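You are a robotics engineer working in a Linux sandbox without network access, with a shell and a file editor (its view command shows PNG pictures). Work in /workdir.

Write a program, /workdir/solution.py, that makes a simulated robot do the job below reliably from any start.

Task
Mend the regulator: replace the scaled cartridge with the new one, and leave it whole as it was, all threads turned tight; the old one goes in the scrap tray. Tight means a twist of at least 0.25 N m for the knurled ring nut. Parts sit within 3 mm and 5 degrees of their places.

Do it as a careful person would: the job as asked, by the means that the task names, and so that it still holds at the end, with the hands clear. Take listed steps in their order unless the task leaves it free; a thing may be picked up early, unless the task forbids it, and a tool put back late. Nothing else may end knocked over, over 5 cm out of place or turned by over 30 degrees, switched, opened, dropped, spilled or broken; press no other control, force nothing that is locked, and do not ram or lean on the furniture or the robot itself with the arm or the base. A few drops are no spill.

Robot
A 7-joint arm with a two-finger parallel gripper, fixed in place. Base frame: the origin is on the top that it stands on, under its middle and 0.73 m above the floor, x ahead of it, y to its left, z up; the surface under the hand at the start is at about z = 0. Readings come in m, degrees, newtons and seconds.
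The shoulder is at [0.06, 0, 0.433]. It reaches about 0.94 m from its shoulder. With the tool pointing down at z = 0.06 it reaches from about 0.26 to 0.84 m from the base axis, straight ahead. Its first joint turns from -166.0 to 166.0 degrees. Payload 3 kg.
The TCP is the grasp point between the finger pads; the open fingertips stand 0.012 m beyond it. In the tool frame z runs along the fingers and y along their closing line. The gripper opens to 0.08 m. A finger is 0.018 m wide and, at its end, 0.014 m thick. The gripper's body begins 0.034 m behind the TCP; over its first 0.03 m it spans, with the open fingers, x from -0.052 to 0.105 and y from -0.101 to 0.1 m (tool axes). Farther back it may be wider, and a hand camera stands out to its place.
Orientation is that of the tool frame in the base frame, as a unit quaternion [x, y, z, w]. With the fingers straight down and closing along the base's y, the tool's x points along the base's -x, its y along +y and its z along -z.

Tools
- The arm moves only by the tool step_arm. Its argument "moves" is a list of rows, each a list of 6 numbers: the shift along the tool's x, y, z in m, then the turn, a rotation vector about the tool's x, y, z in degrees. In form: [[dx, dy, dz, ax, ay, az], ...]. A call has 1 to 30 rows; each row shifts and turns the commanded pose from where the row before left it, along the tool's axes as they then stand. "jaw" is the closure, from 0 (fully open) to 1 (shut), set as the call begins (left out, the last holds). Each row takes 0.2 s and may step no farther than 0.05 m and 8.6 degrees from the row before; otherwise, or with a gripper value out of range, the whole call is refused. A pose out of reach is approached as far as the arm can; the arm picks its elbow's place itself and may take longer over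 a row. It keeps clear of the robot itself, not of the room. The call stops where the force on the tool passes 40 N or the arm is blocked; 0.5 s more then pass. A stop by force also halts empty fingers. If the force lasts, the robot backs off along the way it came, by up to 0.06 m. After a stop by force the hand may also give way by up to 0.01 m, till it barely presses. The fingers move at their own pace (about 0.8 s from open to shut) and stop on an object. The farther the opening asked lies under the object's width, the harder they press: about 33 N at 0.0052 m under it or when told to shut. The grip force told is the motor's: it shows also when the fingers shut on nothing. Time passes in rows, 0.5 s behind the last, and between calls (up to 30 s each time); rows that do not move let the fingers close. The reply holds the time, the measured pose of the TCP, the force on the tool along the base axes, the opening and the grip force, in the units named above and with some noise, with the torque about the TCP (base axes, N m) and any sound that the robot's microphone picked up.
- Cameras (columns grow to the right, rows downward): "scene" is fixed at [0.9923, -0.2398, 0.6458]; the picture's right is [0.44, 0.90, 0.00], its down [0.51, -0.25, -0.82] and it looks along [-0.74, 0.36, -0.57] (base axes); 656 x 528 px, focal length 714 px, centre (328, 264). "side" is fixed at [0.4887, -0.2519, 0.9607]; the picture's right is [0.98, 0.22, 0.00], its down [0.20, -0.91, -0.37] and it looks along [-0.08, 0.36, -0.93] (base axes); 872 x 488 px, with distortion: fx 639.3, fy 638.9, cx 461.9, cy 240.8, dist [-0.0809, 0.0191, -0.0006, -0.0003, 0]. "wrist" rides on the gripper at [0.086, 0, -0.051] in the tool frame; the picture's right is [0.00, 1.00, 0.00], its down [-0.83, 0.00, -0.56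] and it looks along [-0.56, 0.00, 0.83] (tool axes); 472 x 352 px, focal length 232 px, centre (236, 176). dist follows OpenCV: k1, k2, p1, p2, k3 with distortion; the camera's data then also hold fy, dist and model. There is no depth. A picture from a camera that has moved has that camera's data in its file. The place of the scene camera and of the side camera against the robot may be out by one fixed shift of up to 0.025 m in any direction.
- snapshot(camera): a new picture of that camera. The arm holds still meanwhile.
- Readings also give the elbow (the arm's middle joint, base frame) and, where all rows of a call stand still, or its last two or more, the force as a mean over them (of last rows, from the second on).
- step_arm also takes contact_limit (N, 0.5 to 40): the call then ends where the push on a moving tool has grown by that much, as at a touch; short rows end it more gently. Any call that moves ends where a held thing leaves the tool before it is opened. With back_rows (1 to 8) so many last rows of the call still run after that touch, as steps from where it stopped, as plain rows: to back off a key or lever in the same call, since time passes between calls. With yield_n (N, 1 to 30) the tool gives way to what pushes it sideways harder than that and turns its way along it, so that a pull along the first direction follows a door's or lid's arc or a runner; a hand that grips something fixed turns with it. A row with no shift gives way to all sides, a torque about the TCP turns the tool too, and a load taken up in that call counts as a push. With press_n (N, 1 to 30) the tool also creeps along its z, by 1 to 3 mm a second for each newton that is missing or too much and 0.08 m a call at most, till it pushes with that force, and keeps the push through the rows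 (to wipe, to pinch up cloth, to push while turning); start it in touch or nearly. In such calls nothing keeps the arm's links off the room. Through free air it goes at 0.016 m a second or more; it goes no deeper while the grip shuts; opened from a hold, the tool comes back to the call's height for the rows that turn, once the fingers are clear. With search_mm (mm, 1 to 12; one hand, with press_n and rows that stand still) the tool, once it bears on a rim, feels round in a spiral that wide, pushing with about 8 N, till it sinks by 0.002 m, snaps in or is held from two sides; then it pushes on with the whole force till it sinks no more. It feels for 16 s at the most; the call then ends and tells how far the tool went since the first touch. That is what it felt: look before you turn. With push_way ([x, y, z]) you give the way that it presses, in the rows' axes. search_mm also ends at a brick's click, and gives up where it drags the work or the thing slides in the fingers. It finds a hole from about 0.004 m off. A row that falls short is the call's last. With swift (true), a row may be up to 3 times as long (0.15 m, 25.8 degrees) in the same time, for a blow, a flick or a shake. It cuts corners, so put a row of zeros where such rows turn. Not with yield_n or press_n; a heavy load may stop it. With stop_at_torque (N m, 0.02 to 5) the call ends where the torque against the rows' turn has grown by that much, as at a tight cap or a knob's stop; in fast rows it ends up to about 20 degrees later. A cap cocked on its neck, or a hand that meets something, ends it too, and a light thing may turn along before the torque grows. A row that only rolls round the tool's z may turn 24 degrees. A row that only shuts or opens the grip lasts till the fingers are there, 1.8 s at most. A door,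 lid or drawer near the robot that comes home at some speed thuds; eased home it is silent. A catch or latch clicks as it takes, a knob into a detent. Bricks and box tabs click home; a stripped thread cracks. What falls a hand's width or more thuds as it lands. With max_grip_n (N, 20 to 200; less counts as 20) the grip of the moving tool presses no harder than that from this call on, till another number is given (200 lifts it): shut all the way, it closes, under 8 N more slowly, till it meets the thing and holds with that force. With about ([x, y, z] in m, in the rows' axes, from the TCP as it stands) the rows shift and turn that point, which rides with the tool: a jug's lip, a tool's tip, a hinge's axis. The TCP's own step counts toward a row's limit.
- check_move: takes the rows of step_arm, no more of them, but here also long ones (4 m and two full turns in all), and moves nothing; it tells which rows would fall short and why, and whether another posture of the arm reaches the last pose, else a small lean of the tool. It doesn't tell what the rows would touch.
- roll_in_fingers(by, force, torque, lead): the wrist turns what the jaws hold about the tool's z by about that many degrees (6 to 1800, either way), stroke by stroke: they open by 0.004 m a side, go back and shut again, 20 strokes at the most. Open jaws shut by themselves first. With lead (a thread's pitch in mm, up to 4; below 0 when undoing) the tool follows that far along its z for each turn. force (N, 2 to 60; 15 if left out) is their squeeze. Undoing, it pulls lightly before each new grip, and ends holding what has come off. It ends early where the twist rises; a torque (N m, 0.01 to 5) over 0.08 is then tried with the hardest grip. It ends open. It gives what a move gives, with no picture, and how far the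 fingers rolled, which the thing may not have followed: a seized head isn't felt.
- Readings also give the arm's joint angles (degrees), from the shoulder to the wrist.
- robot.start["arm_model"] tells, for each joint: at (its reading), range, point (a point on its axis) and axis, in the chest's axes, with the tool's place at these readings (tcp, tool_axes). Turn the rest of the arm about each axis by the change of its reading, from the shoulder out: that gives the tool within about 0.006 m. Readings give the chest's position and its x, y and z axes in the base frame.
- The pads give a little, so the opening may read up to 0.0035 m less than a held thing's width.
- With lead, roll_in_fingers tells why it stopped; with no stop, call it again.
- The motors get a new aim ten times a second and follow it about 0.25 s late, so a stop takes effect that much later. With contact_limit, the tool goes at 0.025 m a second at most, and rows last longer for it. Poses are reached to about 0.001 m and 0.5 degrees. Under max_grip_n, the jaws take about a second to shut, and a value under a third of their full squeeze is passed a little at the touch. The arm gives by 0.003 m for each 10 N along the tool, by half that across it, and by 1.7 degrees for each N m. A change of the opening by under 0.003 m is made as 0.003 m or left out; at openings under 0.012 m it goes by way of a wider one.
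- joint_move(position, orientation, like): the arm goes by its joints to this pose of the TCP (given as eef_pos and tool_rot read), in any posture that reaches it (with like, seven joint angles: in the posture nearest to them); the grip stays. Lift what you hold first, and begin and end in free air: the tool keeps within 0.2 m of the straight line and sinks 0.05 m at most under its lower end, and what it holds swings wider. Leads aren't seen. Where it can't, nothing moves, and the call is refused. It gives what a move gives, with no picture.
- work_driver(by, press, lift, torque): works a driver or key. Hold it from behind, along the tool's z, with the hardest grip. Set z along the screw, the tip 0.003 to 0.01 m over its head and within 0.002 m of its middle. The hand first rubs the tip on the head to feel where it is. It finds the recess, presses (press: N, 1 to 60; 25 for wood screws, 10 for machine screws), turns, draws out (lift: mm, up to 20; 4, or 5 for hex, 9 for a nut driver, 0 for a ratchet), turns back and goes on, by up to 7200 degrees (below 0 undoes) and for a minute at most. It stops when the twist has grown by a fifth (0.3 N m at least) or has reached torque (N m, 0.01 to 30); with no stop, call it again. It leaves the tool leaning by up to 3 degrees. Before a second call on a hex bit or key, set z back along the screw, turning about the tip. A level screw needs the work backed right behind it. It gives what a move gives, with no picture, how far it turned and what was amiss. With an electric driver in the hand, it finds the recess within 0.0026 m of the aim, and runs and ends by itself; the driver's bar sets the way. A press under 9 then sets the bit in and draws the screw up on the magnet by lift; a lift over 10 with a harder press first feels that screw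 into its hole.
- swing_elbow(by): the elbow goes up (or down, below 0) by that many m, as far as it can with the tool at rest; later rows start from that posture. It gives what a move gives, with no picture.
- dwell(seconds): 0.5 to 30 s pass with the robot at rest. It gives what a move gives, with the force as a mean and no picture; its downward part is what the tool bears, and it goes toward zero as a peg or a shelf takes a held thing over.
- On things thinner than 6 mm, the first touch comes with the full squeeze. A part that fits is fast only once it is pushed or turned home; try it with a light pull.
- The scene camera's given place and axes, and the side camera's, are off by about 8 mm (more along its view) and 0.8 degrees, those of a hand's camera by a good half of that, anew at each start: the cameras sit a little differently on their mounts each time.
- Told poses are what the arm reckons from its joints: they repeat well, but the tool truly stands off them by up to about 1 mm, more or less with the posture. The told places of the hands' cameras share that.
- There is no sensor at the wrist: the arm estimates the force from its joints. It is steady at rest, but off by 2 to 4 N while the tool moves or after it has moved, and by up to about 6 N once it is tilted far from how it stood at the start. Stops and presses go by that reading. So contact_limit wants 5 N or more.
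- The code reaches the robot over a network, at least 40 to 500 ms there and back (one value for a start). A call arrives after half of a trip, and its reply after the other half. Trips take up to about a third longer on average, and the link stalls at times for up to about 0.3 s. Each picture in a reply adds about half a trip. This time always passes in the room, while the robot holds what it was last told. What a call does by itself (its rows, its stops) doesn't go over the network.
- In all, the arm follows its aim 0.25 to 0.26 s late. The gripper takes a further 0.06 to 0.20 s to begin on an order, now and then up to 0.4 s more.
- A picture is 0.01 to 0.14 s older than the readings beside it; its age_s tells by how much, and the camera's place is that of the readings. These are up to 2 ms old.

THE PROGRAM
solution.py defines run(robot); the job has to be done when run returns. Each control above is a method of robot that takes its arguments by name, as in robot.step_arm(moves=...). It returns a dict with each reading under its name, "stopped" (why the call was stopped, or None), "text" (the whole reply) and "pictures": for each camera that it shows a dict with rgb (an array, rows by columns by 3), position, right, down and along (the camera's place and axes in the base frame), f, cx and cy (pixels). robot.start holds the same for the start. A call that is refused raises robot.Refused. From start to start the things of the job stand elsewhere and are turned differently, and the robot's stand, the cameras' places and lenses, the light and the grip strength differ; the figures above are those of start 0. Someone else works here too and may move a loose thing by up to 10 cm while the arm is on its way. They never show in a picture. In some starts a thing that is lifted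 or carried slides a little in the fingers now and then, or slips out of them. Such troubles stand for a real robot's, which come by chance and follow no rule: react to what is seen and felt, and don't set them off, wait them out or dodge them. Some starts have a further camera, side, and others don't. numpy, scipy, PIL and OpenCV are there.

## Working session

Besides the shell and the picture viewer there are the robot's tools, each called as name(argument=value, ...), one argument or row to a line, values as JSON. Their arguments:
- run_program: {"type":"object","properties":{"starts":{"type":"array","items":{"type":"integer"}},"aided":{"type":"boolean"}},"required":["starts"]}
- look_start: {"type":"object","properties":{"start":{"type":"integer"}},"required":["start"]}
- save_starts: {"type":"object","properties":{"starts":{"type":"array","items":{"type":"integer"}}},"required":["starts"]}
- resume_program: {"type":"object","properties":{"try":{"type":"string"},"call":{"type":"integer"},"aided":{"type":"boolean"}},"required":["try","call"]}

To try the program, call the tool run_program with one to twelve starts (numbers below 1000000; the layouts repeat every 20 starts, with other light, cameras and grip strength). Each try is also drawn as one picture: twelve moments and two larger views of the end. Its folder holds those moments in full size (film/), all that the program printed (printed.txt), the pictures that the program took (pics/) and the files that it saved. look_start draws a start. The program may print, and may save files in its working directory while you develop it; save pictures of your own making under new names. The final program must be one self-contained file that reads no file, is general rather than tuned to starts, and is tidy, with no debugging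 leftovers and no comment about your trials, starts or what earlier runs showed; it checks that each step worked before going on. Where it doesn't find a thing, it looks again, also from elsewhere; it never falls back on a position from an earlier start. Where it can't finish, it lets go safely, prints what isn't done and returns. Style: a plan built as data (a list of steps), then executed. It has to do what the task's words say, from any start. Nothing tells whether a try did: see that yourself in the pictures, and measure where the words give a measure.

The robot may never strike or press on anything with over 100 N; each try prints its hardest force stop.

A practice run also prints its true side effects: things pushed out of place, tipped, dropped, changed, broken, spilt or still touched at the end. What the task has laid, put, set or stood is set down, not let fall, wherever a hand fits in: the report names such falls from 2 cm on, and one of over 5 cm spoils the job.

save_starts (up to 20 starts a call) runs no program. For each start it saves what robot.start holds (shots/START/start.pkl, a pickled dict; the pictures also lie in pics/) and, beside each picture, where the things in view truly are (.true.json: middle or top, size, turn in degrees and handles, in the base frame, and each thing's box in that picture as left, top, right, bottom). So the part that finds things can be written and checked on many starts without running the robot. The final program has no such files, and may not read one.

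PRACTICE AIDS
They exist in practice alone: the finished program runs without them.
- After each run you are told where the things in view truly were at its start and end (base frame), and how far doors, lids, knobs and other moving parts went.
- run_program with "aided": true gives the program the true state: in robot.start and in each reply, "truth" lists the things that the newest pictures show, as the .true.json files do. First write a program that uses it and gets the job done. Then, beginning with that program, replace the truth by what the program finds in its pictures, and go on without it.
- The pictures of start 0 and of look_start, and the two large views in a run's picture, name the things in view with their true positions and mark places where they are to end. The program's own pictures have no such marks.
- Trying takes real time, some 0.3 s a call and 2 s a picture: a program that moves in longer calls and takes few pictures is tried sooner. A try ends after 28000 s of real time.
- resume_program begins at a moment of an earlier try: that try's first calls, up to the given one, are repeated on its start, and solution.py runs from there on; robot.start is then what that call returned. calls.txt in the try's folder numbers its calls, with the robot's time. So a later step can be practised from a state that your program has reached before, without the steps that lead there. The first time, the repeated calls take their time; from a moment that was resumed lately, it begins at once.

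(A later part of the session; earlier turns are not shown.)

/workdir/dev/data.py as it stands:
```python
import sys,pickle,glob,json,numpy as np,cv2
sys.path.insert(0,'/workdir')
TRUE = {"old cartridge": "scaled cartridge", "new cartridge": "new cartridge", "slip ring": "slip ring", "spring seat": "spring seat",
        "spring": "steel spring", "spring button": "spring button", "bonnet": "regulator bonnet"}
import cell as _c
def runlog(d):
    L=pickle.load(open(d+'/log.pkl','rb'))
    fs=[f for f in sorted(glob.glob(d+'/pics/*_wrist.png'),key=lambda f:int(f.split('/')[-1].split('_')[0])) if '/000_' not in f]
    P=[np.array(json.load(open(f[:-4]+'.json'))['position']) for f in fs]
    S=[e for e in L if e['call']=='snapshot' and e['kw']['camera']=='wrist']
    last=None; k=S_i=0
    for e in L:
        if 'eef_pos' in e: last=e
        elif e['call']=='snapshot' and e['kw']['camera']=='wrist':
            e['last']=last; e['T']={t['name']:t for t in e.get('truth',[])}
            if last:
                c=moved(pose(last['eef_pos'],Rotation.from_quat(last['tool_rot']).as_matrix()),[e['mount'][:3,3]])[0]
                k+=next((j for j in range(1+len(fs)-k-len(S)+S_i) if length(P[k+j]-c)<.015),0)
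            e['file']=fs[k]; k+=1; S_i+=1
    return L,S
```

```bash
cd /workdir && cat src/50_picture* src/52_search*
```

```text
# ---------------------------------------------------------------- pictures

# How each colour looks beside the bench: its usual brightness, redness and blueness; the spreads of brightness
# (down and up), redness and blueness; how redness goes with brightness; how blueness goes with those two.
COLOURS = np.array([
    [ 0.03, -0.01,  0.01,  0.35,  0.11,  0.03,  0.03, -0.13,  0.04, -1.17],  # bench
    [-1.99,  0.25, -0.06,  0.31,  0.71,  0.09,  0.16, -0.21, -0.08, -0.95],  # black
    [ 0.13, -0.06,  0.13,  0.48,  0.10,  0.03,  0.03, -0.11,  0.04, -0.93],  # white
    [-0.81,  0.13, -0.19,  0.35,  0.24,  0.04,  0.09, -0.20, -0.19, -1.83],  # grey
    [-0.70,  0.27, -1.12,  0.26,  0.39,  0.05,  0.18, -0.18,  0.16, -1.42],  # brass
    [-0.09,  0.16, -1.29,  0.30,  0.20,  0.03,  0.19, -0.11, -0.24, -3.92],  # yellow
    [-0.86,  1.39,  0.22,  0.29,  0.32,  0.20,  0.17, -0.26,  0.56,  0.85],  # red
    [-0.98,  0.86, -0.32,  0.23,  0.27,  0.14,  0.15, -0.33,  0.52,  0.24],  # rust
    [-1.44, -0.73,  0.77,  0.42,  0.40,  0.24,  0.05,  0.20, -0.13, -0.20],  # blue
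    [-0.31, -0.03,  0.09,  0.55,  0.25,  0.06,  0.05, -0.17, -0.01, -1.22],  # steel
    [-0.52,  0.27, -0.64,  0.43,  0.16,  0.05,  0.12, -0.18,  0.10, -1.76],  # brown
    [ 0.42,  0.02, -0.32,  0.15,  0.12,  0.07,  0.09, -0.10,  0.00, -3.60],  # glare on brass
])
ROUGHNESS = {BENCH: (-2.8, 0.3), STEEL: (-0.9, 0.5)}  # means and spreads; other colours may be smooth or rough


def colour_odds(features):
    """The log likelihood of each colour at each pixel; the last, VAGUE, stands for any of them."""
    odds = []
    for colour, row in enumerate(COLOURS.astype(np.float32)):
        light, red, blue = np.moveaxis(features[..., :3] - row[:3], -1, 0)
        misses = (np.minimum(light, 0), np.maximum(light, 0), red - row[7] * light, blue - row[8] * light - row[9] * red)
        square = sum((miss / spread) ** 2 for miss, spread in zip(misses, row[3:7]))
        mean, spread = ROUGHNESS.get(colour, (-1.9, 0.9))
        rough = (1 + ((features[..., 3] - mean) / spread) ** 2 / 5) ** -3 / spread
        odds.append((1 + square / 5) ** -4 / (row[3:5].mean() * row[5] * row[6]) * rough)
    glare = odds.pop()
    odds[BRASS], odds[YELLOW] = odds[BRASS] + 0.3 * glare, odds[YELLOW] + 0.1 * glare
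    anything = np.mean(odds, 0) + 0.02
    return np.log(np.dstack([0.95 * p + 0.05 * anything for p in odds] + [anything]))


def camera_pose(data):
    axes = np.array([data["right"], data["down"], data["along"]]).T
    return pose(data["position"], Rotation.from_matrix(axes).as_matrix())


class Picture:
    """A picture of the wrist camera, which sits on the tool as mount says."""

    def __init__(self, data, tool, opening, mount):
        self.rgb = data["rgb"].astype(np.float32)
        self.tool, self.mount = tool, mount
        self.hand = [Thing("fingers", tool, shape=finger_shape(opening))]
        self.focal = np.array([data["f"], data.get("fy", data["f"])])
        self.centre = np.array([data["cx"], data["cy"]]) - 0.5
        self.distortion = np.array(data.get("dist", np.zeros(5)), float)
        self.size = np.array(self.rgb.shape[1::-1])
        self.features = self.describe()
        self.odds = colour_odds(self.features)

    def describe(self):
        """Each pixel's brightness and tints, relative to the bench, and its roughness."""
        red, green, blue = np.moveaxis(cv2.GaussianBlur(self.rgb, (0, 0), 0.7) + 10, -1, 0)
        light = np.log((red + green) / 2)
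        disc = cv2.getStructuringElement(cv2.MORPH_ELLIPSE, (9, 9))
        stripes = cv2.morphologyEx(light, cv2.MORPH_CLOSE, disc) - cv2.morphologyEx(light, cv2.MORPH_OPEN, disc)
        stripes = cv2.morphologyEx(cv2.GaussianBlur(stripes, (0, 0), 1), cv2.MORPH_OPEN, disc[1:-1, 1:-1])
        features = np.dstack([light, 2 * (red - green) / (red + green), 2 * (blue - green) / (blue + green),
                              np.log(stripes + 0.05)])
        pixels = grid(*(np.arange(0, n, 8) for n in self.size))
        floor, seen = self.on_level(pixels, 0), features[pixels[:, 1], pixels[:, 0]]
        bench = seen[(length(floor) > 0.25) & (length(floor) < 0.85) & (floor[:, 0] > -0.1)]
        bench = bench if len(bench) > 50 else seen
        bench = bench[(bench[:, 0] > np.percentile(bench[:, 0], 40)) & (bench[:, 3] <= np.percentile(bench[:, 3], 70))]
        return features - np.median(bench if len(bench) else seen, 0).astype(np.float32) * np.float32([1, 1, 1, 0])

    def on_level(self, pixels, height):
        origin, rays = self.camera[:3, 3], self.rays(pixels)
        return origin + rays * ((height - origin[2]) / np.minimum(rays[:, 2:], -1e-3))

    @property
    def camera(self):
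        return self.tool @ self.mount

    def project(self, points):
        p = moved(inverse(self.camera), points)
        xy = p[..., :2] / np.maximum(p[..., 2:], 0.005)
        if self.distortion.any():
            k1, k2, p1, p2, k3 = self.distortion
            r2 = np.minimum((xy * xy).sum(-1, keepdims=True), 1.5)
            xy = xy * (1 + r2 * (k1 + r2 * (k2 + r2 * k3)) + 2 * (xy @ (p2, p1))[..., None]) + r2 * (p2, p1)
        return xy * self.focal + self.centre

    def rays(self, pixels):
        xy = (pixels - self.centre) / self.focal
        if self.distortion.any() and len(xy):
            xy = cv2.undistortPoints(xy[:, None], np.eye(3), self.distortion)[:, 0]
        return unit(np.c_[xy, np.ones(len(xy))]) @ self.camera[:3, :3].T

    def contains(self, pixels, border=0):
        return ((pixels >= border) & (pixels <= self.size - 1 - border)).all(-1)

    def pixels_round(self, thing, border, count, clipped=True):
        """About so many pixels in a grid that covers a thing, and the grid's shape."""
        corners, beyond = self.project(moved(thing.pose, thing.points)), 0 if clipped else 100
        low, high = np.maximum(corners.min(0) - border, -beyond), np.minimum(corners.max(0) + border, self.size - 1 + beyond)
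        stride = max(np.sqrt(np.prod(np.maximum(high - low, 0)) / count), 1)
        columns, rows = (np.arange(a, b, stride) for a, b in zip(low, high))
        return grid(columns, rows), (len(columns), len(rows))

    def trace(self, pixels, things):
        """For each pixel: the distance to what it shows, that thing's index (-1: none), its colour and how it faces."""
        origin, rays = self.camera[:3, 3], self.rays(pixels)
        depth = np.full(len(rays), np.inf)
        owner, colour, facing = np.repeat([[-1], [BENCH], [0]], len(rays), 1)
        for index, thing in enumerate(things):
            inward = inverse(thing.pose)
            o, d = moved(inward, origin[None])[0], rays @ inward[:3, :3].T
            for solid in thing.shape:
                middle = solid.points.mean(0) - o
                reach = middle @ middle - length(solid.points - o - middle).max() ** 2
                near = np.flatnonzero(d @ middle > np.sqrt(reach)) if reach > 0 else np.arange(len(d))
                if len(near):
                    t = solid.hit(o, d[near])
                    nearer = t < depth[near]
                    near = near[nearer]
                    depth[near], owner[near], colour[near], facing[near] = t[nearer], index, solid.colour, solid.facing
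        return depth, owner, colour, facing

    def render(self, pixels, things):
        return self.trace(pixels, things)[:3]

    def borders(self, thing, others, creases):
        """Where a thing's colours end, or its faces meet: pixels, outward normals, points and both colours."""
        def label(pixels):
            depth, owner, colour, facing = self.trace(pixels, [thing] + others + self.hand)
            return colour + 100 * (owner == 0) * (1 + facing * creases), depth

        pixels, shape = self.pixels_round(thing, 3, 2500)
        labels, depth = label(pixels)
        index = np.arange(len(pixels)).reshape(shape)
        pairs = np.c_[np.r_[index[1:].ravel(), index[:, 1:].ravel()], np.r_[index[:-1].ravel(), index[:, :-1].ravel()]]
        pairs = pairs[labels[pairs[:, 0]] != labels[pairs[:, 1]]]
        inner, outer = np.where((depth[pairs[:, 0]] < depth[pairs[:, 1]])[:, None], pairs, pairs[:, ::-1]).T
        a, b = labels[inner], labels[outer]
        keep = (a >= 100) & (a % 100 != VAGUE) & (b % 100 != VAGUE)
        sharp = (b >= 100) & (np.abs(wrapped(a // 100 - b // 100)) > 60)
        keep &= (a % 100 == b % 100) & sharp if creases else a % 100 != b % 100
        a, b, inside, outside, depth = a[keep], b[keep], pixels[inner[keep]], pixels[outer[keep]], depth[inner[keep]]
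        for _ in range(4):
            middle = (inside + outside) / 2
            same = (label(middle)[0] == a)[:, None]
            inside, outside = np.where(same, middle, inside), np.where(same, outside, middle)
        edge = (inside + outside) / 2
        circle = CIRCLE[:, :2]
        round_it = label((edge[:, None] + 1.5 * circle).reshape(-1, 2))[0].reshape(-1, len(circle))
        own, other = round_it == a[:, None], round_it == b[:, None]
        normals = (other * 1.0 - own) @ circle
        keep = (own | other).all(1) & (length(normals) > 8.5) & self.contains(edge, 3)
        points = self.camera[:3, 3] + self.rays(edge[keep]) * depth[keep, None]
        return edge[keep], unit(normals[keep]), points, a[keep] % 100, b[keep] % 100

    def outline(self, thing, others):
        kinds = [self.borders(thing, others, creases) for creases in {False, thing.name in CREASED}]
        return [np.concatenate(columns) for columns in zip(*kinds)]

    def sample(self, image, pixels):
        pixels = pixels.astype(np.float32)
        return cv2.remap(image, pixels[..., 0], pixels[..., 1], cv2.INTER_LINEAR, borderMode=cv2.BORDER_REPLICATE)

    def edges(self, thing, others, reach):
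        """Points on a thing's outline, their normals, and how far out the picture's edge lies (NaN: none)."""
        pixels, normals, points, inner, outer = self.outline(thing, others)
        if not len(pixels):
            return points, normals, np.zeros(0)
        steps = np.arange(-reach - 2.5, reach + 2.51, 0.5)
        across = pixels[:, None] + steps[:, None] * normals[:, None]
        along = normals[:, None, ::-1] * (1, -1)
        profile = np.mean([self.sample(self.rgb, across + k * along) for k in (-1, 0, 1)], 0)
        odds = self.look_up(self.odds, across, inner[:, None]) - self.look_up(self.odds, across, outer[:, None])
        inside = np.cumsum(np.tanh(odds / 3), 1)
        # A good edge is steep, with the inner colour on one side of it and the outer on the other.
        rise, steps = profile[:, 4:] - profile[:, :-4], steps[2:-2]
        slope = length(rise)
        before, after = np.pad(inside, ((0, 0), (5, 5)), "edge")[:, :-10], np.pad(inside, ((0, 0), (5, 5)), "edge")[:, 10:]
        parting = ((2 * inside - before - after) / 10)[:, 2:-2]
        strength = np.sqrt(slope / (length(profile[:, 2:-2]) + 20)) * (parting + np.where(inner == outer, 0.25, 0.15)[:, None])
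        peaks = (slope[:, 1:-1] >= slope[:, :-2]) & (slope[:, 1:-1] > slope[:, 2:])
        peaks &= np.abs(steps[1:-1]) <= reach
        merit = np.where(peaks, strength[:, 1:-1] * np.exp(-0.5 * (steps[1:-1] / (reach + 1)) ** 2), 0)
        rows, best = np.arange(len(pixels)), merit.argmax(1) + 1
        before, at, after = (slope[rows, best + k] for k in (-1, 0, 1))
        offset = steps[best] + 0.25 * (before - after) / np.minimum(before - 2 * at + after, -1e-6)
        return points, normals, np.where(merit.max(1) > 0.08, offset, np.nan)

    def look_up(self, table, pixels, colours):
        column, row = np.moveaxis(np.clip(np.rint(pixels), 0, self.size - 1).astype(int), -1, 0)
        return table[row, column, colours]

    def sensitivity(self, points, normals, frame):
        """How far edge points shift along their normals, in pixels, for each unit twist in a frame."""
        base, small = self.project(points), 1e-5
        shifted = [self.project(moved(frame @ nudge(twist) @ inverse(frame), points)) for twist in small * np.eye(6)]
        return np.einsum("knc,nc->nk", np.array(shifted) - base, normals) / small


def robust_solve(J, offsets, spread, drift, scale):
    """The change that explains most offsets. The unknowns have the prior spread and have changed by drift so far."""
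    A, change = J * spread, np.zeros(len(spread))
    prior = -drift / np.maximum(spread, 1e-12)
    for width in (3 * scale, 2 * scale, scale, scale, scale):
        weight = 0.25 / scale ** 2 / (1 + ((offsets - A @ change) / width) ** 2) ** 2
        change = np.linalg.solve(A.T @ (A * weight[:, None]) + np.eye(len(spread)), A.T @ (weight * offsets) + prior)
    return change * spread


def fit(pictures, thing, others, spread, reaches=(5, 3, 2, 1.5), axes=np.eye(3), mount_spread=np.zeros(6)):
    """Moves a thing, and the camera's mount if it has a spread, till its outline lies on the pictures' edges.

    The spreads are along and about the axes through the thing's middle. Tells which points of the outline fit."""
    spread, drift, fits = np.r_[spread, mount_spread], np.zeros(12), None
    for reach in reaches:
        frame = pose(thing.middle, axes)
        J, offsets = [], []
        for picture in pictures:
            points, normals, offset = picture.edges(thing, others, reach)
            J.append(np.c_[picture.sensitivity(points, normals, frame), -picture.sensitivity(points, normals, picture.camera)])
            offsets.append(offset)
        J, offsets = np.vstack(J), np.concatenate(offsets)
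        found = np.isfinite(offsets)
        if found.sum() < 12:
            return np.zeros(1, bool)
        change = robust_solve(J[found], offsets[found], spread, drift, 0.3 + 0.2 * reach)
        drift += change
        thing.pose = frame @ nudge(change[:6]) @ inverse(frame) @ thing.pose
        for picture in pictures:
            picture.mount = picture.mount @ nudge(change[6:])
        fits = np.abs(offsets - J @ change) < 1
    return fits


# ---------------------------------------------------------------- searching

SLACK = (0.0007, 0.0007, 0, 0, 0, 0)  # how far the arm's reckoning shifts things from one picture to another


class Evidence:
    """How much better each colour explains each pixel of a picture than the known things and the bench do."""

    def __init__(self, picture, known, on_bench):
        self.picture = picture
        pixels = grid(*(np.arange(0.5, n, 2) for n in picture.size[::-1]))[:, ::-1]
        depth, owner, colour = picture.render(pixels, known + picture.hand)
        colour[(owner < 0) & ~on_bench(picture.on_level(pixels, 0))] = VAGUE
        self.depth, colour = (cv2.resize(np.float32(a).reshape((picture.size[::-1] + 1) // 2), picture.size.tolist(),
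                                         interpolation=cv2.INTER_NEAREST) for a in (depth, colour))
        explained = picture.odds[..., VAGUE] - 0.5
        for index in np.unique(colour).astype(int):
            near = cv2.dilate(np.uint8(colour == index), np.ones((3, 3), np.uint8)) > 0
            odds = picture.odds[near]
            explained[near] = np.maximum(explained[near], odds.max(1) if index == VAGUE else odds[:, index])
        self.gain = np.maximum(picture.odds - explained[..., None], -3)

    def in_sight(self, points):
        """The points' pixels, and whether nothing known hides them."""
        pixels = self.picture.project(points)
        depth = self.picture.look_up(self.depth[..., None], pixels, 0)
        return pixels, self.picture.contains(pixels) & (length(points - self.picture.camera[:3, 3]) < depth + 0.004)

    def glimpse(self, thing, points):
        """How much of the thing's colours shows round each point."""
        picture, radius = self.picture, min(thing.corners[-1, 0], 0.04)
        pixels, seen = self.in_sight(points)
        half = picture.focal * radius / length(points - picture.camera[:3, 3])[:, None]
        (left, top), (right, bottom) = (np.clip(pixels + k * half, 0, picture.size).astype(int).T for k in (-1, 1))
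        total = 0
        for colour in {solid.colour for solid in thing.shape} - {VAGUE}:
            sums = cv2.integral(np.maximum(self.gain[..., colour] - 0.5, 0))
            box = sums[bottom, right] - sums[top, right] - sums[bottom, left] + sums[top, left]
            total = total + np.sqrt(np.maximum(box, 0) / (4 * half.prod(1)))
        return total * seen

    def match(self, thing, shifts=np.zeros((1, 3))):
        """For each shift of a thing: its gain summed over its area, the area in sight, and its whole area."""
        picture = self.picture
        pixels, shape = picture.pixels_round(thing, 0, 700, clipped=False)
        depth, owner, colour = picture.render(pixels, [thing])
        on = owner == 0
        points = picture.camera[:3, 3] + picture.rays(pixels[on]) * depth[on, None]
        cell = np.ptp(pixels, axis=0) / np.maximum(np.array(shape) - 1, 1) if len(pixels) else np.zeros(2)
        area = np.prod(cell / picture.focal) * depth[on] ** 2
        pixels, seen = self.in_sight(points + shifts[:, None])
        gain = picture.look_up(self.gain, pixels, colour[on])
        area = area * (colour[on] != VAGUE)
        return np.array([(gain * seen) @ area, seen @ area, np.full(len(shifts), area.sum())])


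def match(evidence, thing, shifts=np.zeros((1, 3))):
    return sum(e.match(thing, shifts) for e in evidence)


def hints(evidence, thing, points, count):
    """The few points round which a thing's colours show best."""
    merit, found = sum(e.glimpse(thing, points) for e in evidence), []
    while len(found) < count and merit.max() > 0:
        found.append(points[merit.argmax()])
        merit[length(points - found[-1]) < 2 * min(thing.corners[-1, 0], 0.04)] = 0
    return found


def guesses(evidence, thing, attitudes, shifts):
    """Tries a thing in each attitude round its middle, never sunk into the bench. The best comes first."""
    found = []
    for attitude in attitudes:
        guess = replace(thing, pose=pose(thing.middle) @ attitude @ pose(-thing.core))
        tried = shifts + np.maximum(-guess.bottom - shifts[:, 2:] - MM, 0) * UP
        gain = match(evidence, guess, tried)[0]
        guess.pose = pose(tried[gain.argmax()]) @ guess.pose
        found.append((gain.max(), guess))
    return [guess for _, guess in sorted(found, key=lambda entry: -entry[0])]


def shifts_within(reach, step, level=True):
    steps = np.arange(-reach, reach + step / 2, step)
    return grid(steps, steps, [0.0] if level else steps)


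def attitudes_of(step):
    """A round part standing, upside down and tilted every way, about so many degrees apart."""
    tilts = np.arange(0, 181, step)
    counts = np.maximum(np.round(360 / step * np.sin(np.radians(tilts))), 1).astype(int)
    return [turned("z", 360 * k / count) @ turned("y", angle) for angle, count in zip(tilts, counts) for k in range(count)]


def likeness(evidence, guess, fits, expected=False):
    """How well a guess explains the pictures, given which points of its outline fit; 0 if it does not convince.

    Colours tell little before a background like them, so a good outline will do for a thing where it is expected."""
    (gain, seen, whole), share = match(evidence, guess)[:, 0], fits.mean()
    gain += 3 * (share - 0.5) * seen * expected
    return gain * (share - 0.4) * len(fits) if share > 0.5 and gain > 0.3 * seen and seen > 0.3 * whole else 0


def support(guess, known, level):
    """Near 1 if a thing rests on something, less if it floats or is sunk into the bench."""
    points = moved(guess.pose, guess.points)
    gap = min([guess.bottom - level] + [other.distance(points).min() for other in known])
    return 1 / (1 + (gap / 0.004) ** 2)


def examine(evidence, thing, known, level, hint):
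    """The thing, in the pose near a hint that best explains the pictures, or None. Parts rather stand than lean."""
    if thing.name in PARTS:
        rounds = ((attitudes_of(60), shifts_within(0.012, 0.006, False)), (attitudes_of(22.5), shifts_within(0.006, 0.003, False)))
        spread, count = (0.003, 0.003, 0.003, 0.15, 0.15, 0.15), 8
    else:
        rounds = ((turned("z", np.arange(0, 360, 20)), shifts_within(0.05, 0.01)),
                  (turned("z", np.arange(0, 360, 10)), shifts_within(0.012, 0.004)))
        spread, count = (0.005, 0.005, 0.002 * (thing.name == "regulator"), 0, 0, 0.1), 3
    pictures, found = [e.picture for e in evidence], []

    def weigh(guess, spread, favour):
        fit(pictures, guess, known, spread, (5, 3, 2, 2))
        fits = np.concatenate([fit([picture], replace(guess), known, SLACK, (2,)) for picture in pictures])
        found.append((favour * likeness(evidence, guess, fits) * support(guess, known, level), guess))

    for shape in NUT_LOOSE.values() if thing.name == "bonnet" else [thing.shape]:
        best = [replace(thing, pose=pose(hint - thing.core), shape=shape)]
        for attitudes, shifts in rounds:
            best = guesses(evidence, best[0], attitudes, shifts)[:count]
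        for guess in best:
            weigh(guess, spread, 1)
        if thing.name in PARTS:
            for guess in guesses(evidence, best[0], attitudes_of(180), shifts_within(0.008, 0.002, False)):
                weigh(guess, spread[:3] + (0, 0, 0), 1.15)
    merit, guess = max(found, key=lambda entry: entry[0])
    return guess if merit > 0 else None


def grain(picture):
    """The way that the edges run at each pixel, as a doubled angle in a complex number, whatever their contrast."""
    image = np.log(cv2.GaussianBlur(picture.rgb, (0, 0), 1.2) + 15)
    rise = sum(way * slope for way, slope in zip((1j, 1), np.gradient(image, axis=(0, 1))))
    return (rise ** 2).sum(2, keepdims=True) / ((np.abs(rise) ** 2).sum(2, keepdims=True) + 0.002)


class Keepsake:
    """How a part looks in the fingers, to tell later whether it has slid."""

    def __init__(self, picture, thing):
        held = replace(thing, pose=picture.tool @ thing.pose)
        pixels, shape = picture.pixels_round(held, 4, 40000)
        pixels = pixels.round()
        depth, owner, colour = (a.reshape(shape) for a in picture.render(pixels, [held] + picture.hand[:1]))
        loose = (owner == 1) | (colour == BRASS) & (thing.name == "bonnet")
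        depth = cv2.erode(np.float32(depth), np.ones((7, 7), np.uint8)).ravel()
        own = np.isfinite(depth) & (cv2.dilate(np.uint8(loose), np.ones((9, 9), np.uint8)).ravel() == 0)
        self.points = moved(inverse(picture.tool), picture.camera[:3, 3] + picture.rays(pixels[own]) * depth[own, None])
        self.grain = picture.look_up(grain(picture), pixels[own], 0)

    def slide(self, picture):
        """The shift, in the tool frame, that brings the part's edges onto those of a later picture."""
        shifts = np.outer(np.arange(0, 0.03, 0.0005), -picture.tool[2, :3])
        pixels = picture.project(moved(picture.tool, self.points + shifts[:, None]))
        agreement = (picture.look_up(grain(picture), pixels, 0) @ self.grain.conj()).real / np.sum(np.abs(self.grain) ** 2)
        return shifts[agreement.argmax()] * (agreement.max() > max(agreement[0] + 0.1, 0.25))
```

```bash
cd /workdir && cat src/55_eyes* dev/debug.py dev/drop.py dev/ov.py dev/ed.py dev/log.py; ls runs | tail -20
```

```text
# ---------------------------------------------------------------- the eyes

WORK_AREA = np.array([(-0.55, -0.29), (0.55, 0.42)])  # corners of the bench top to be searched, in the regulator's frame


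class Eyes:
    """Keeps the cell's things where the pictures show them."""

    def __init__(self, robot, arm, cell):
        self.robot, self.arm, self.cell = robot, arm, cell
        self.bracket = self.mount = inverse(arm.tool) @ camera_pose(robot.start["pictures"]["wrist"])
        self.keepsake = None

    def picture(self):
        data = self.robot.snapshot(camera="wrist")["pictures"]["wrist"]
        tool = pose(self.arm.tool[:3, 3], (camera_pose(data) @ inverse(self.bracket))[:3, :3])
        picture = Picture(data, tool, self.arm.opening, self.mount)
        picture.hand += [replace(thing, pose=tool @ thing.pose) for thing in self.cell.at("hand")]
        return picture

    def on_bench(self, points):
        if not self.cell["regulator"].known:
            return (length(points) > 0.2) & (length(points) < 0.9)
        local = moved(inverse(self.cell["regulator"].pose), points)[:, :2]
        return ((local > WORK_AREA[0]) & (local < WORK_AREA[1])).all(1)

    def search(self, thing, pictures, near=None):
        """Looks for a thing all over some pictures, or near a point. Tells whether it was found."""
        known = self.cell.besides(thing)
        evidence = [Evidence(picture, known, self.on_bench) for picture in pictures]
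        levels = self.cell.level + (np.arange(0.012, 0.16, 0.015) if thing.name in PARTS else thing.core[2:])
        points = grid(*[np.arange(-0.9, 0.9, 0.008)] * 2, levels)
        points = points[self.on_bench(points) if near is None else length(points - near) < 0.04]
        if thing.name in PARTS:
            points = points[(points[:, 2] < 0.045) | (self.cell.distance(points, known) < 0.03)]
        for hint in hints(evidence, thing, points, 6 if near is None else 2):
            good = [e for e in evidence if e.in_sight(hint[None])[1][0]]
            good = sorted(good, key=lambda e: length(e.picture.camera[:3, 3] - hint))[:4]
            found = examine(good, thing, known, self.cell.level, hint)
            if found:
                thing.pose, thing.shape = found.pose, found.shape
                return True
        return False

    def calibrate(self, pictures):
        """Fits the whole regulator and the camera's mount to pictures from several sides."""
        whole = replace(self.cell["regulator"], shape=WHOLE)
        if fit(pictures, whole, [], (0.005, 0.005, 0.002, 0, 0, 0.03), (10, 7, 5, 3, 2, 1.5, 1.5),
               mount_spread=(0.004, 0.004, 0.005, 0.01, 0.01, 0.01)).mean() < 0.7:
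            raise Setback("the pictures of the regulator do not agree")
        self.cell["regulator"].pose, self.mount = whole.pose, pictures[0].mount
        self.cell.anchor()

    def locate(self, thing, picture, reach=0.008):
        """Corrects a thing's place over the bench from one picture. Tells whether it is there."""
        known, guess = self.cell.besides(thing), replace(thing)
        evidence = [Evidence(picture, known, self.on_bench)]
        if reach:
            shifts = shifts_within(reach, reach / 4)
            guess.pose = pose(shifts[match(evidence, guess, shifts)[0].argmax()]) @ guess.pose
        spread = reach / 4 + SLACK[0]
        there = likeness(evidence, guess, fit([picture], guess, known, (spread, spread, 0, 0, 0, 0)), True) > 0
        if there:
            thing.pose = guess.pose
        return there

    def align(self, picture):
        """Shifts the regulator, with all that is in it, to where it shows from the arm's present posture."""
        regulator = self.cell["regulator"]
        guess = replace(regulator)
        if fit([picture], guess, self.cell.besides(regulator), SLACK, (3, 2, 1.5)).mean() > 0.6:
            shift = pose(guess.place - regulator.place)
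            for thing in self.cell.stack():
                thing.pose = shift @ thing.pose

    def review(self, picture, trusted):
        """Marks loose things as lost if the bare bench shows where they should be."""
        things = self.cell.besides()
        pixels = grid(*(np.arange(0.0, n, 3) for n in picture.size))
        _, owner, colour = picture.render(pixels, things + picture.hand)
        bare = picture.look_up(picture.odds, pixels, BENCH) > picture.look_up(picture.odds, pixels, colour)
        for index, thing in enumerate(things):
            telling = (owner == index) & (colour != VAGUE) & (colour != WHITE)
            in_view = telling.sum() >= 40 and picture.contains(picture.project([thing.middle]), 10)[0]
            if in_view and thing not in trusted + self.cell.stack() and bare[telling].mean() > 0.6:
                thing.known = False

    def note_hold(self, thing):
        """Takes over a part that has just been gripped and still rests where it was."""
        picture = self.picture()
        hold = centred(inverse(picture.tool) @ thing.pose, PARTS[thing.name].grip)
        thing.pose, thing.where = hold, "hand"
        self.keepsake = Keepsake(picture, thing)
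        thing.shape = SHAPES[thing.name]

    def check_hold(self, thing, picture):
        """Corrects a held part's pose if it has slid in the fingers. Tells how far it has."""
        slide = self.keepsake.slide(picture)
        thing.pose = pose(slide) @ thing.pose
        self.keepsake = Keepsake(picture, thing)
        return length(slide)


def across(holds):
    """Whether the fingers close across the axis of a part that has these poses in the tool frame."""
    return np.abs(holds[..., 1, 2]) < 0.14


def centred(hold, grip):
    """A part's pose in the tool frame once the closing fingers have pushed it to their middle."""
    if not across(hold):
        return hold
    point, axis = hold[:3, 3] + grip * hold[:3, 2], unit(hold[:3, 2] * (1, 0, 1))
    side = unit(np.cross(axis, hold[:3, 0]))
    return pose(point * (1, 0, 1) - grip * axis, np.array([np.cross(side, axis), side, axis]).T)




import pickle, time, traceback, builtins
_run = run
_LOG, _TXT, _STEP, _JOB, _LAST = [], [], [None], [None], {}


def note(*w):
    _TXT.append(" ".join(map(str, w)).replace("np.float64", ""))


def print(*w):
    note(*w)
    t = _TXT[-1]
    builtins.print(t[:50] if t.startswith("Not done") else "Done" if t.startswith("Done") else t[:700])


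class _Spy:
    def __init__(self, robot):
        self._r = robot
        self.start, self.Refused = robot.start, robot.Refused
        self.n = 0

    def __getattr__(self, name):
        f = getattr(self._r, name)

        def call(**kw):
            r = f(**kw)
            self.n += 1
            e = {k: v for k, v in r.items() if k != "pictures"}
            e.update(n=self.n, call=name, kw=kw, step=_STEP[0], pics=len(r.get("pictures") or ()))
            job = _JOB[0]
            if job is not None:
                e["aim"] = job.arm.aim.copy()
                if name == "snapshot":
                    e["things"] = {k: (t.pose.copy(), t.where, t.known) for k, t in job.cell.things.items()}
                    e["mount"] = job.eyes.mount.copy()
            _LOG.append(e)
            if r.get("stopped") and not any(k in kw for k in ("contact_limit", "stop_at_torque", "search_mm")) and "left" not in r["stopped"]:
                print("   STOP", self.n, r["stopped"][:70], r["eef_pos"], r["opening"])
            if name == "joint_move" and not r.get("stopped") and np.abs(np.array(r["joint angles"]) - kw["like"]).max() > 15:
                print("   POSTURE", self.n, np.round(r["joint angles"]), np.round(kw["like"]))
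            for l in r.get("text", "").split("\n"):
                if "leant" in l or "crack" in l:
                    print("   TEXT", self.n, l[:100])
                elif "heard" in l or "sound" in l:
                    note("   TEXT", self.n, l[:100])
            return r
        return call


def _n():
    return _JOB[0].arm.robot.n


def _traced(cls, name, tell):
    f = getattr(cls, name)

    def g(self, *a, **k):
        t = time.process_time()
        r = f(self, *a, **k)
        tell(self, r, time.process_time() - t, *a)
        return r
    setattr(cls, name, g)


_likeness, _fit = likeness, fit


def likeness(evidence, guess, fits, *a):
    gain, seen, whole = match(evidence, guess)[:, 0]
    r = _likeness(evidence, guess, fits, *a)
    if r >= _LAST.get("best", -1):
        _LAST.update(best=r, stats=np.round([fits.mean(), gain / max(seen, 1e-9), seen / max(whole, 1e-9)], 2))
    return r


def fit(*a, **k):
    r = _fit(*a, **k)
    _LAST["share"] = r.mean()
    return r


_TRUE = {"old cartridge": "scaled cartridge", "spring": "steel spring", "bonnet": "regulator bonnet"}


def _off(thing):
    """(mm, degrees) from the truth, in aided runs"""
    for e in _LOG[::-1][:12]:
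        for t in e.get("truth") or ():
            if t["name"] == _TRUE.get(thing.name, thing.name) and "centre" in t and thing.name in PARTS:
                top = max(s.high for s in SHAPES[thing.name]) + 0.0008
                a, b = tilt(thing.pose), t["tilt"]
                if PARTS[thing.name].reversible:
                    a, b = min(a, 180 - a), min(b, 180 - b)
                return round(1e3 * float(length(moved(thing.pose, [top / 2 * UP])[0] - t["centre"])), 1), round(abs(a - b))


def _bad(thing):
    off = _off(thing)
    return off and (off[0] > 3.5 or off[1] > 8)


def _st(thing):
    _LAST["best"] = -1
    return thing.name, _LAST.get("stats"), np.round(thing.place * 1e3).astype(int).tolist(), "tilt", round(float(tilt(thing.pose))), *(["BAD" if _bad(thing) else "off", _off(thing)] if _off(thing) else [])


_setback = Setback.__init__


def _setback_init(self, *a):
    _setback(self, *a)
    print("  ", _n(), _STEP[0][1:] or _STEP[0], a[0][:90])


Setback.__init__ = _setback_init
_traced(Job, "__init__", lambda s, *a: _JOB.__setitem__(0, s))
_traced(Eyes, "search", lambda s, r, t, thing, pics, *a: note("     ", _n(), "search", len(pics), r, *_st(thing), "cpu", round(t)))
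_traced(Eyes, "locate", lambda s, r, t, thing, *a: (print if r and _bad(thing) or not r and _off(thing) and not _bad(thing) else note)("     ", _n(), "locate", r, *_st(thing)))
_traced(Eyes, "calibrate", lambda s, r, t, *a: note("     ", _n(), "calibrate", round(_LAST["share"], 2), *_st(s.cell["regulator"]), (inverse(s.bracket) @ s.mount)[:3, 3].round(4)))
_traced(Eyes, "check_hold", lambda s, r, t, thing, *a: (print if r else note)("     ", _n(), "slide", round(r * 1e3, 1), thing.name))
_traced(Scout, "find", lambda s, r, t, thing, *a: (note if _STEP[0] == ("survey",) else print)("   ", _n(), "found", thing.where, *_st(thing)))
_traced(Carrier, "choose_grip", lambda s, r, t, thing, where: note("   ", _n(), "grip", thing.name, np.round(stance(r[0])), round(r[1], 3), "SKEW" * (not across(inverse(r[0]) @ thing.pose)), "->", where, r[2][:3, 3].round(3), "tilt", round(float(tilt(r[2]))), "cpu", round(t, 1)))
_traced(Carrier, "lower", lambda s, r, t, thing, where, target: note("   ", _n(), "down", thing.name, where, ((s.arm.tool @ thing.pose - target)[:3, 3] * 1e3).round(1), "SEARCH" * any("search_mm" in e["kw"] for e in _LOG[-3:])))
_traced(Job, "twist", lambda s, r, t: note("   ", _n(), "twist", round(r, 2), round(s.nut_turned)) or _LAST.setdefault("twists", []).append(f"{r:.2f}@{s.nut_turned:.0f}"))
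_do = Job.do


def _job_do(self, *step):
    _STEP[0] = step
    t = time.process_time()
    try:
        _do(self, *step)
    finally:
        note(*step, "call", _n(), "t", round(self.arm.reply["time_s"]), "cpu", round(time.process_time() - t), [round(x) for x in self.arm.reply["joint angles"]])


Job.do = _job_do


def run(robot):
    try:
        _run(_Spy(robot))
    except Exception:
        print(traceback.format_exc()[-700:])
    print("   twists", *_LAST.get("twists", [])[-6:], "searches", sum("search_mm" in e["kw"] for e in _LOG))
    open("log.txt", "w").write("\n".join(_TXT))
    pickle.dump(_LOG, open("log.pkl", "wb"))


# deliberate drops, to exercise the recovery
_rs = [None]
_dropped = set()
DROP = dict(p=0.5, names=None)


def _drop(self, thing, how):
    _dropped.add((_STEP[0]))
    print("  ", _n(), "DROP", thing.name, how)
    self.arm.set_jaws(self.arm.opening + 0.008)
    self.arm.follow([self.arm.aim] * 4)
    raise Setback("dropped")


_put = Carrier.put


def _put_drop(self, thing, where, target):
    if _rs[0] is None:
        _rs[0] = np.random.RandomState(int(abs(self.cell["regulator"].place[0]) * 1e6) % 100000)
    rs = _rs[0]
    if _STEP[0] not in _dropped and rs.rand() < DROP["p"] and (not DROP["names"] or thing.name in DROP["names"]):
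        reg = self.cell["regulator"].place
        near = length(self.arm.tool[:2, 3] - reg[:2]) < 0.02
        other = (target @ inverse(thing.pose))[:3, 3]
        s = rs.choice([0.03, 0.1, 0.25, 0.5]) if near else rs.choice([0.0, 0.5, 0.75, 0.9, 0.97])
        goal = self.arm.aim.copy()
        goal[:2, 3] += s * (other[:2] - goal[:2, 3])
        if s and not near:
            goal[2, 3] += self.cell.headroom(replace(thing, pose=target), self.cell.besides()) + target[2, 3] - (self.arm.aim @ thing.pose)[2, 3]
        if self.route(goal, 0):
            self.travel(goal)
        _drop(self, thing, s)
    return _put(self, thing, where, target)


Carrier.put = _put_drop
# overlay helper
import sys; sys.path.insert(0,'/workdir')
import glob,json
for f in sorted(glob.glob('/workdir/src/*.py')): exec(compile(open(f).read(),f,'exec'))
import cell
E0=np.load('/workdir/v/e0.npy')
def camT(p,e=E0):
    return pose(p['position'],Rotation.from_matrix(np.array([p['right'],p['down'],p['along']]).T).as_matrix())@nudge(e)
def overlay(f,bodies,crop,sc=4,e=E0,gain=1.5):
    p=cell.load(f); C=camT(p,e); x0,y0,x1,y1=crop
    uv=grid(np.arange(y0*sc,y1*sc),np.arange(x0*sc,x1*sc))[:,::-1]; uv=(uv+.5)/sc
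    d=np.c_[(uv-[p['cx'],p['cy']])/p['f'],np.ones(len(uv))]@C[:3,:3].T
    best=np.full(len(d),np.inf); lab=np.zeros(len(d),int); k=0
    for sh,T in bodies:
        I=inverse(T); o=moved(I,C[None,:3,3])[0]; dd=d@I[:3,:3].T
        for s in sh:
            k+=1; t=s.hit(o,dd); m=t<best; best[m]=t[m]; lab[m]=k
    lab=lab.reshape((y1-y0)*sc,-1)
    im=cv2.resize(np.clip(p['rgb'][y0:y1,x0:x1,::-1]*gain,0,255).astype(np.uint8),None,fx=sc,fy=sc,interpolation=cv2.INTER_CUBIC)
    ed=np.zeros(lab.shape,bool); ed[1:]|=lab[1:]!=lab[:-1]; ed[:,1:]|=lab[:,1:]!=lab[:,:-1]
    yy,xx=np.mgrid[:lab.shape[0],:lab.shape[1]]; ed&=((yy//3+xx//3)%2==0)
    im[ed]=(255,255,0); return im
def tile(ims,cols,out='/workdir/v/a.jpg'):
    H=max(i.shape[0] for i in ims);W=max(i.shape[1] for i in ims)
    ims=[cv2.copyMakeBorder(i,0,H-i.shape[0],0,W-i.shape[1],0) for i in ims]
    while len(ims)%cols: ims.append(np.zeros_like(ims[0]))
    cv2.imwrite(out,np.vstack([np.hstack(ims[i:i+cols]) for i in range(0,len(ims),cols)]),[1,90])
exec(open('/workdir/dev/data.py').read())
np.set_printoptions(suppress=True,linewidth=200)
WRIST_CAMERA = pose((0.086, 0, -0.051), np.array([[0, 1, 0], [-0.826, 0, -0.564], [-0.564, 0, 0.826]]).T); WRIST_CAMERA[:3,:3]=Rotation.from_matrix(WRIST_CAMERA[:3,:3]).as_matrix()
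def mkpic(data,l,mount=WRIST_CAMERA):
    return Picture(data,pose(l['eef_pos'],(camera_pose(data)@inverse(WRIST_CAMERA))[:3,:3]),l['opening'],mount)
def pic(e,mount=WRIST_CAMERA): return mkpic(cell.load(e['file']),e['last'],mount)
def leaf_pose(t): return pose(np.array(t['centre'])*(1,1,0))@turned('z',t['yaw'])@pose((.101,-.0775,0))
def show(p,thing,others,reach=2,size=420,gain=None):
    px,nr,_,a,b=p.outline(thing,others); _,_,off=p.edges(thing,others,reach)
    c=p.project(moved(thing.pose,thing.corners)); 
    if len(px): c=px
    lo=np.maximum(c.min(0)-8,0).astype(int); hi=np.minimum(c.max(0)+8,p.size).astype(int)
    if (hi-lo).min()<4: return np.zeros((10,10,3),np.uint8)
    im=p.rgb[lo[1]:hi[1],lo[0]:hi[0],::-1]; sc=size/max(hi-lo); im=im*(gain or 230/np.percentile(im,98))
    im=cv2.resize(np.clip(im,0,255).astype(np.uint8),None,fx=sc,fy=sc,interpolation=cv2.INTER_CUBIC)
    for q,n,o in zip(px,nr,off):
        P=lambda x:tuple(np.round(((x-lo+.5)*sc-.5)*16).astype(int))
        if np.isfinite(o): cv2.line(im,P(q),P(q+n*o),(255,0,255),1,8,4)
        cv2.circle(im,P(q),10,(255,255,0) if np.isfinite(o) else (0,0,255),-1,8,4)
    return im
def world(e,G):
    """things of a logged snapshot, from truth where seen"""
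    W={}; G0=e['things']['regulator'][0]; dG=pose((G-G0)[:3,3]*(1,1,0)); l=e['last']; tool=pose(l['eef_pos'],Rotation.from_quat(l['tool_rot']).as_matrix())
    for n,(T,where) in e['things'].items():
        T=tool@T if where=='hand' else T; t=e['T'].get(TRUE.get(n)); 
        if t and t['tilt']<3: T=dG@pose(np.array(t['centre'])-(0,0,PARTS[n].height/2))@turned('z',t['yaw']) if where=='hand' else dG@pose((*t['centre'][:2],T[2,3]))@turned('z',t['yaw'])
        elif t: continue
        elif n!='stand': T=dG@T
        if n=='leaflet' and 'truth' in e and 'OLD' in e: T=T@pose((.101,-.0775,0))
        W[n]=Thing(n,T,where,STAND if n=='stand' else None)
        if n=='bonnet' and 'knurled ring nut' in e['T']: W[n].shape=bonnet_shape(round((e['T']['knurled ring nut']['foot_top_z'][0]-T[2,3])*1e3))
    W['regulator'].pose=G
    return W
def observations(name,pat='02[12]*',near=.2,skip=1):
    M=pickle.load(open('/workdir/v/mounts.pkl','rb')); obs=[]
    for d in M:
        L,S=runlog(d)
        for e in S:
            if e['step'][0]=='survey' and name in PARTS and name!='new cartridge': continue
            W=world(e,M[d][1])
            if name not in W or (name in TRUE and TRUE[name] not in e['T']): continue
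            c=np.array(json.load(open(e['file'][:-4]+'.json'))['position'])
            if length(c-W[name].place)<near: obs.append((e,M[d][0],W))
    return obs[::skip]
def eyes_for(W,mount):
    c=Cell.__new__(Cell); c.things=W; ey=Eyes.__new__(Eyes); ey.cell=c; ey.mount=mount; return ey
def world2(e):
    """things as the program believed them at a logged snapshot"""
    W={}
    for n,(T,where,known) in e['things'].items():
        W[n]=Thing(n,T.copy(),where,shape_at(n,where) if n in PARTS else None,known)
    return W
def eyes_at(e):
    W=world2(e); ey=eyes_for(W,e['mount']); p=pic(e,e['mount'])
    p.hand+=[replace(t,pose=p.tool@t.pose) for t in W.values() if t.where=='hand']
    return ey,W,p
class _Robot:
    Refused=Exception
def job_at(d,n=None):
    """a Job in the believed state at the end of a run, or at the first snapshot after call n"""
    L,S=runlog(d); e=S[-1] if n is None else [x for x in S if x['n']>=n][0]
    r=_Robot(); r.start=pickle.load(open('/workdir/shots/%d/start.pkl'%(int(d.split('start')[1])%20),'rb'))
    j=Job(r); j.arm.note(e['last']); j.arm.aim=j.arm.tool; j.cell.things=world2(e); j.eyes.mount=e['mount']
    return j,L,S,e
def sub(f,a,b,n=1):
    f='/workdir/src/'+f if '/' not in f else f
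    s=open(f).read(); assert s.count(a)>=1,(f,a); assert n!=1 or s.count(a)==1,(f,a,s.count(a)); open(f,'w').write(s.replace(a,b))
def between(f,a,b,new):
    f='/workdir/src/'+f if '/' not in f else f
    s=open(f).read(); i=s.index(a); j=s.index(b,i) if b else len(s); open(f,'w').write(s[:i]+new+s[j:])
import sys,pickle,glob,numpy as np; np.set_printoptions(suppress=True)
sys.path.insert(0,'/workdir')
for f in sorted(glob.glob('/workdir/src/[01]*.py')): exec(open(f).read())
L=pickle.load(open(glob.glob(f'/workdir/runs/{sys.argv[1]}')[0]+'/log.pkl','rb'))
a,b=int(sys.argv[2]),int(sys.argv[3])
for e in L:
    if not a<=e['n']<=b: continue
    if 'eef_pos' not in e:
        print(e['n'],'snap',[(t['name'].split()[-1],t['centre'],t['yaw'],t['tilt']) for t in e.get('truth',[]) if 'centre' in t and any(k in t['name'] for k in sys.argv[4:])]); continue
    T=pose(e['eef_pos'],Rotation.from_quat(e['tool_rot']).as_matrix()); kw={k:(len(v) if k=='moves' else v) for k,v in e['kw'].items()}
    print(e['n'],*[f'{k[:4]}={v if not isinstance(v,float) else round(v,2)}' for k,v in kw.items() if k!='push_way'],e['eef_pos'],np.round(stance(T),1),'err',((T-e['aim'])[:3,3]*1e3).round(1),'F',e['force'],'M',e['moment'][2],e['opening'],(e['stopped'] or '')[:50],*[l[:80] for l in e['text'].split('\n') if 'sound' in l or 'heard' in l])
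024_start1
024_start5
024_start6
024_start8
024_start9
025_start0
026_start0
027_start8
028_start0
028_start14
028_start15
028_start5
029_start2
029_start4
029_start7
030_start7
031_start10
031_start11
031_start12
031_start13
```

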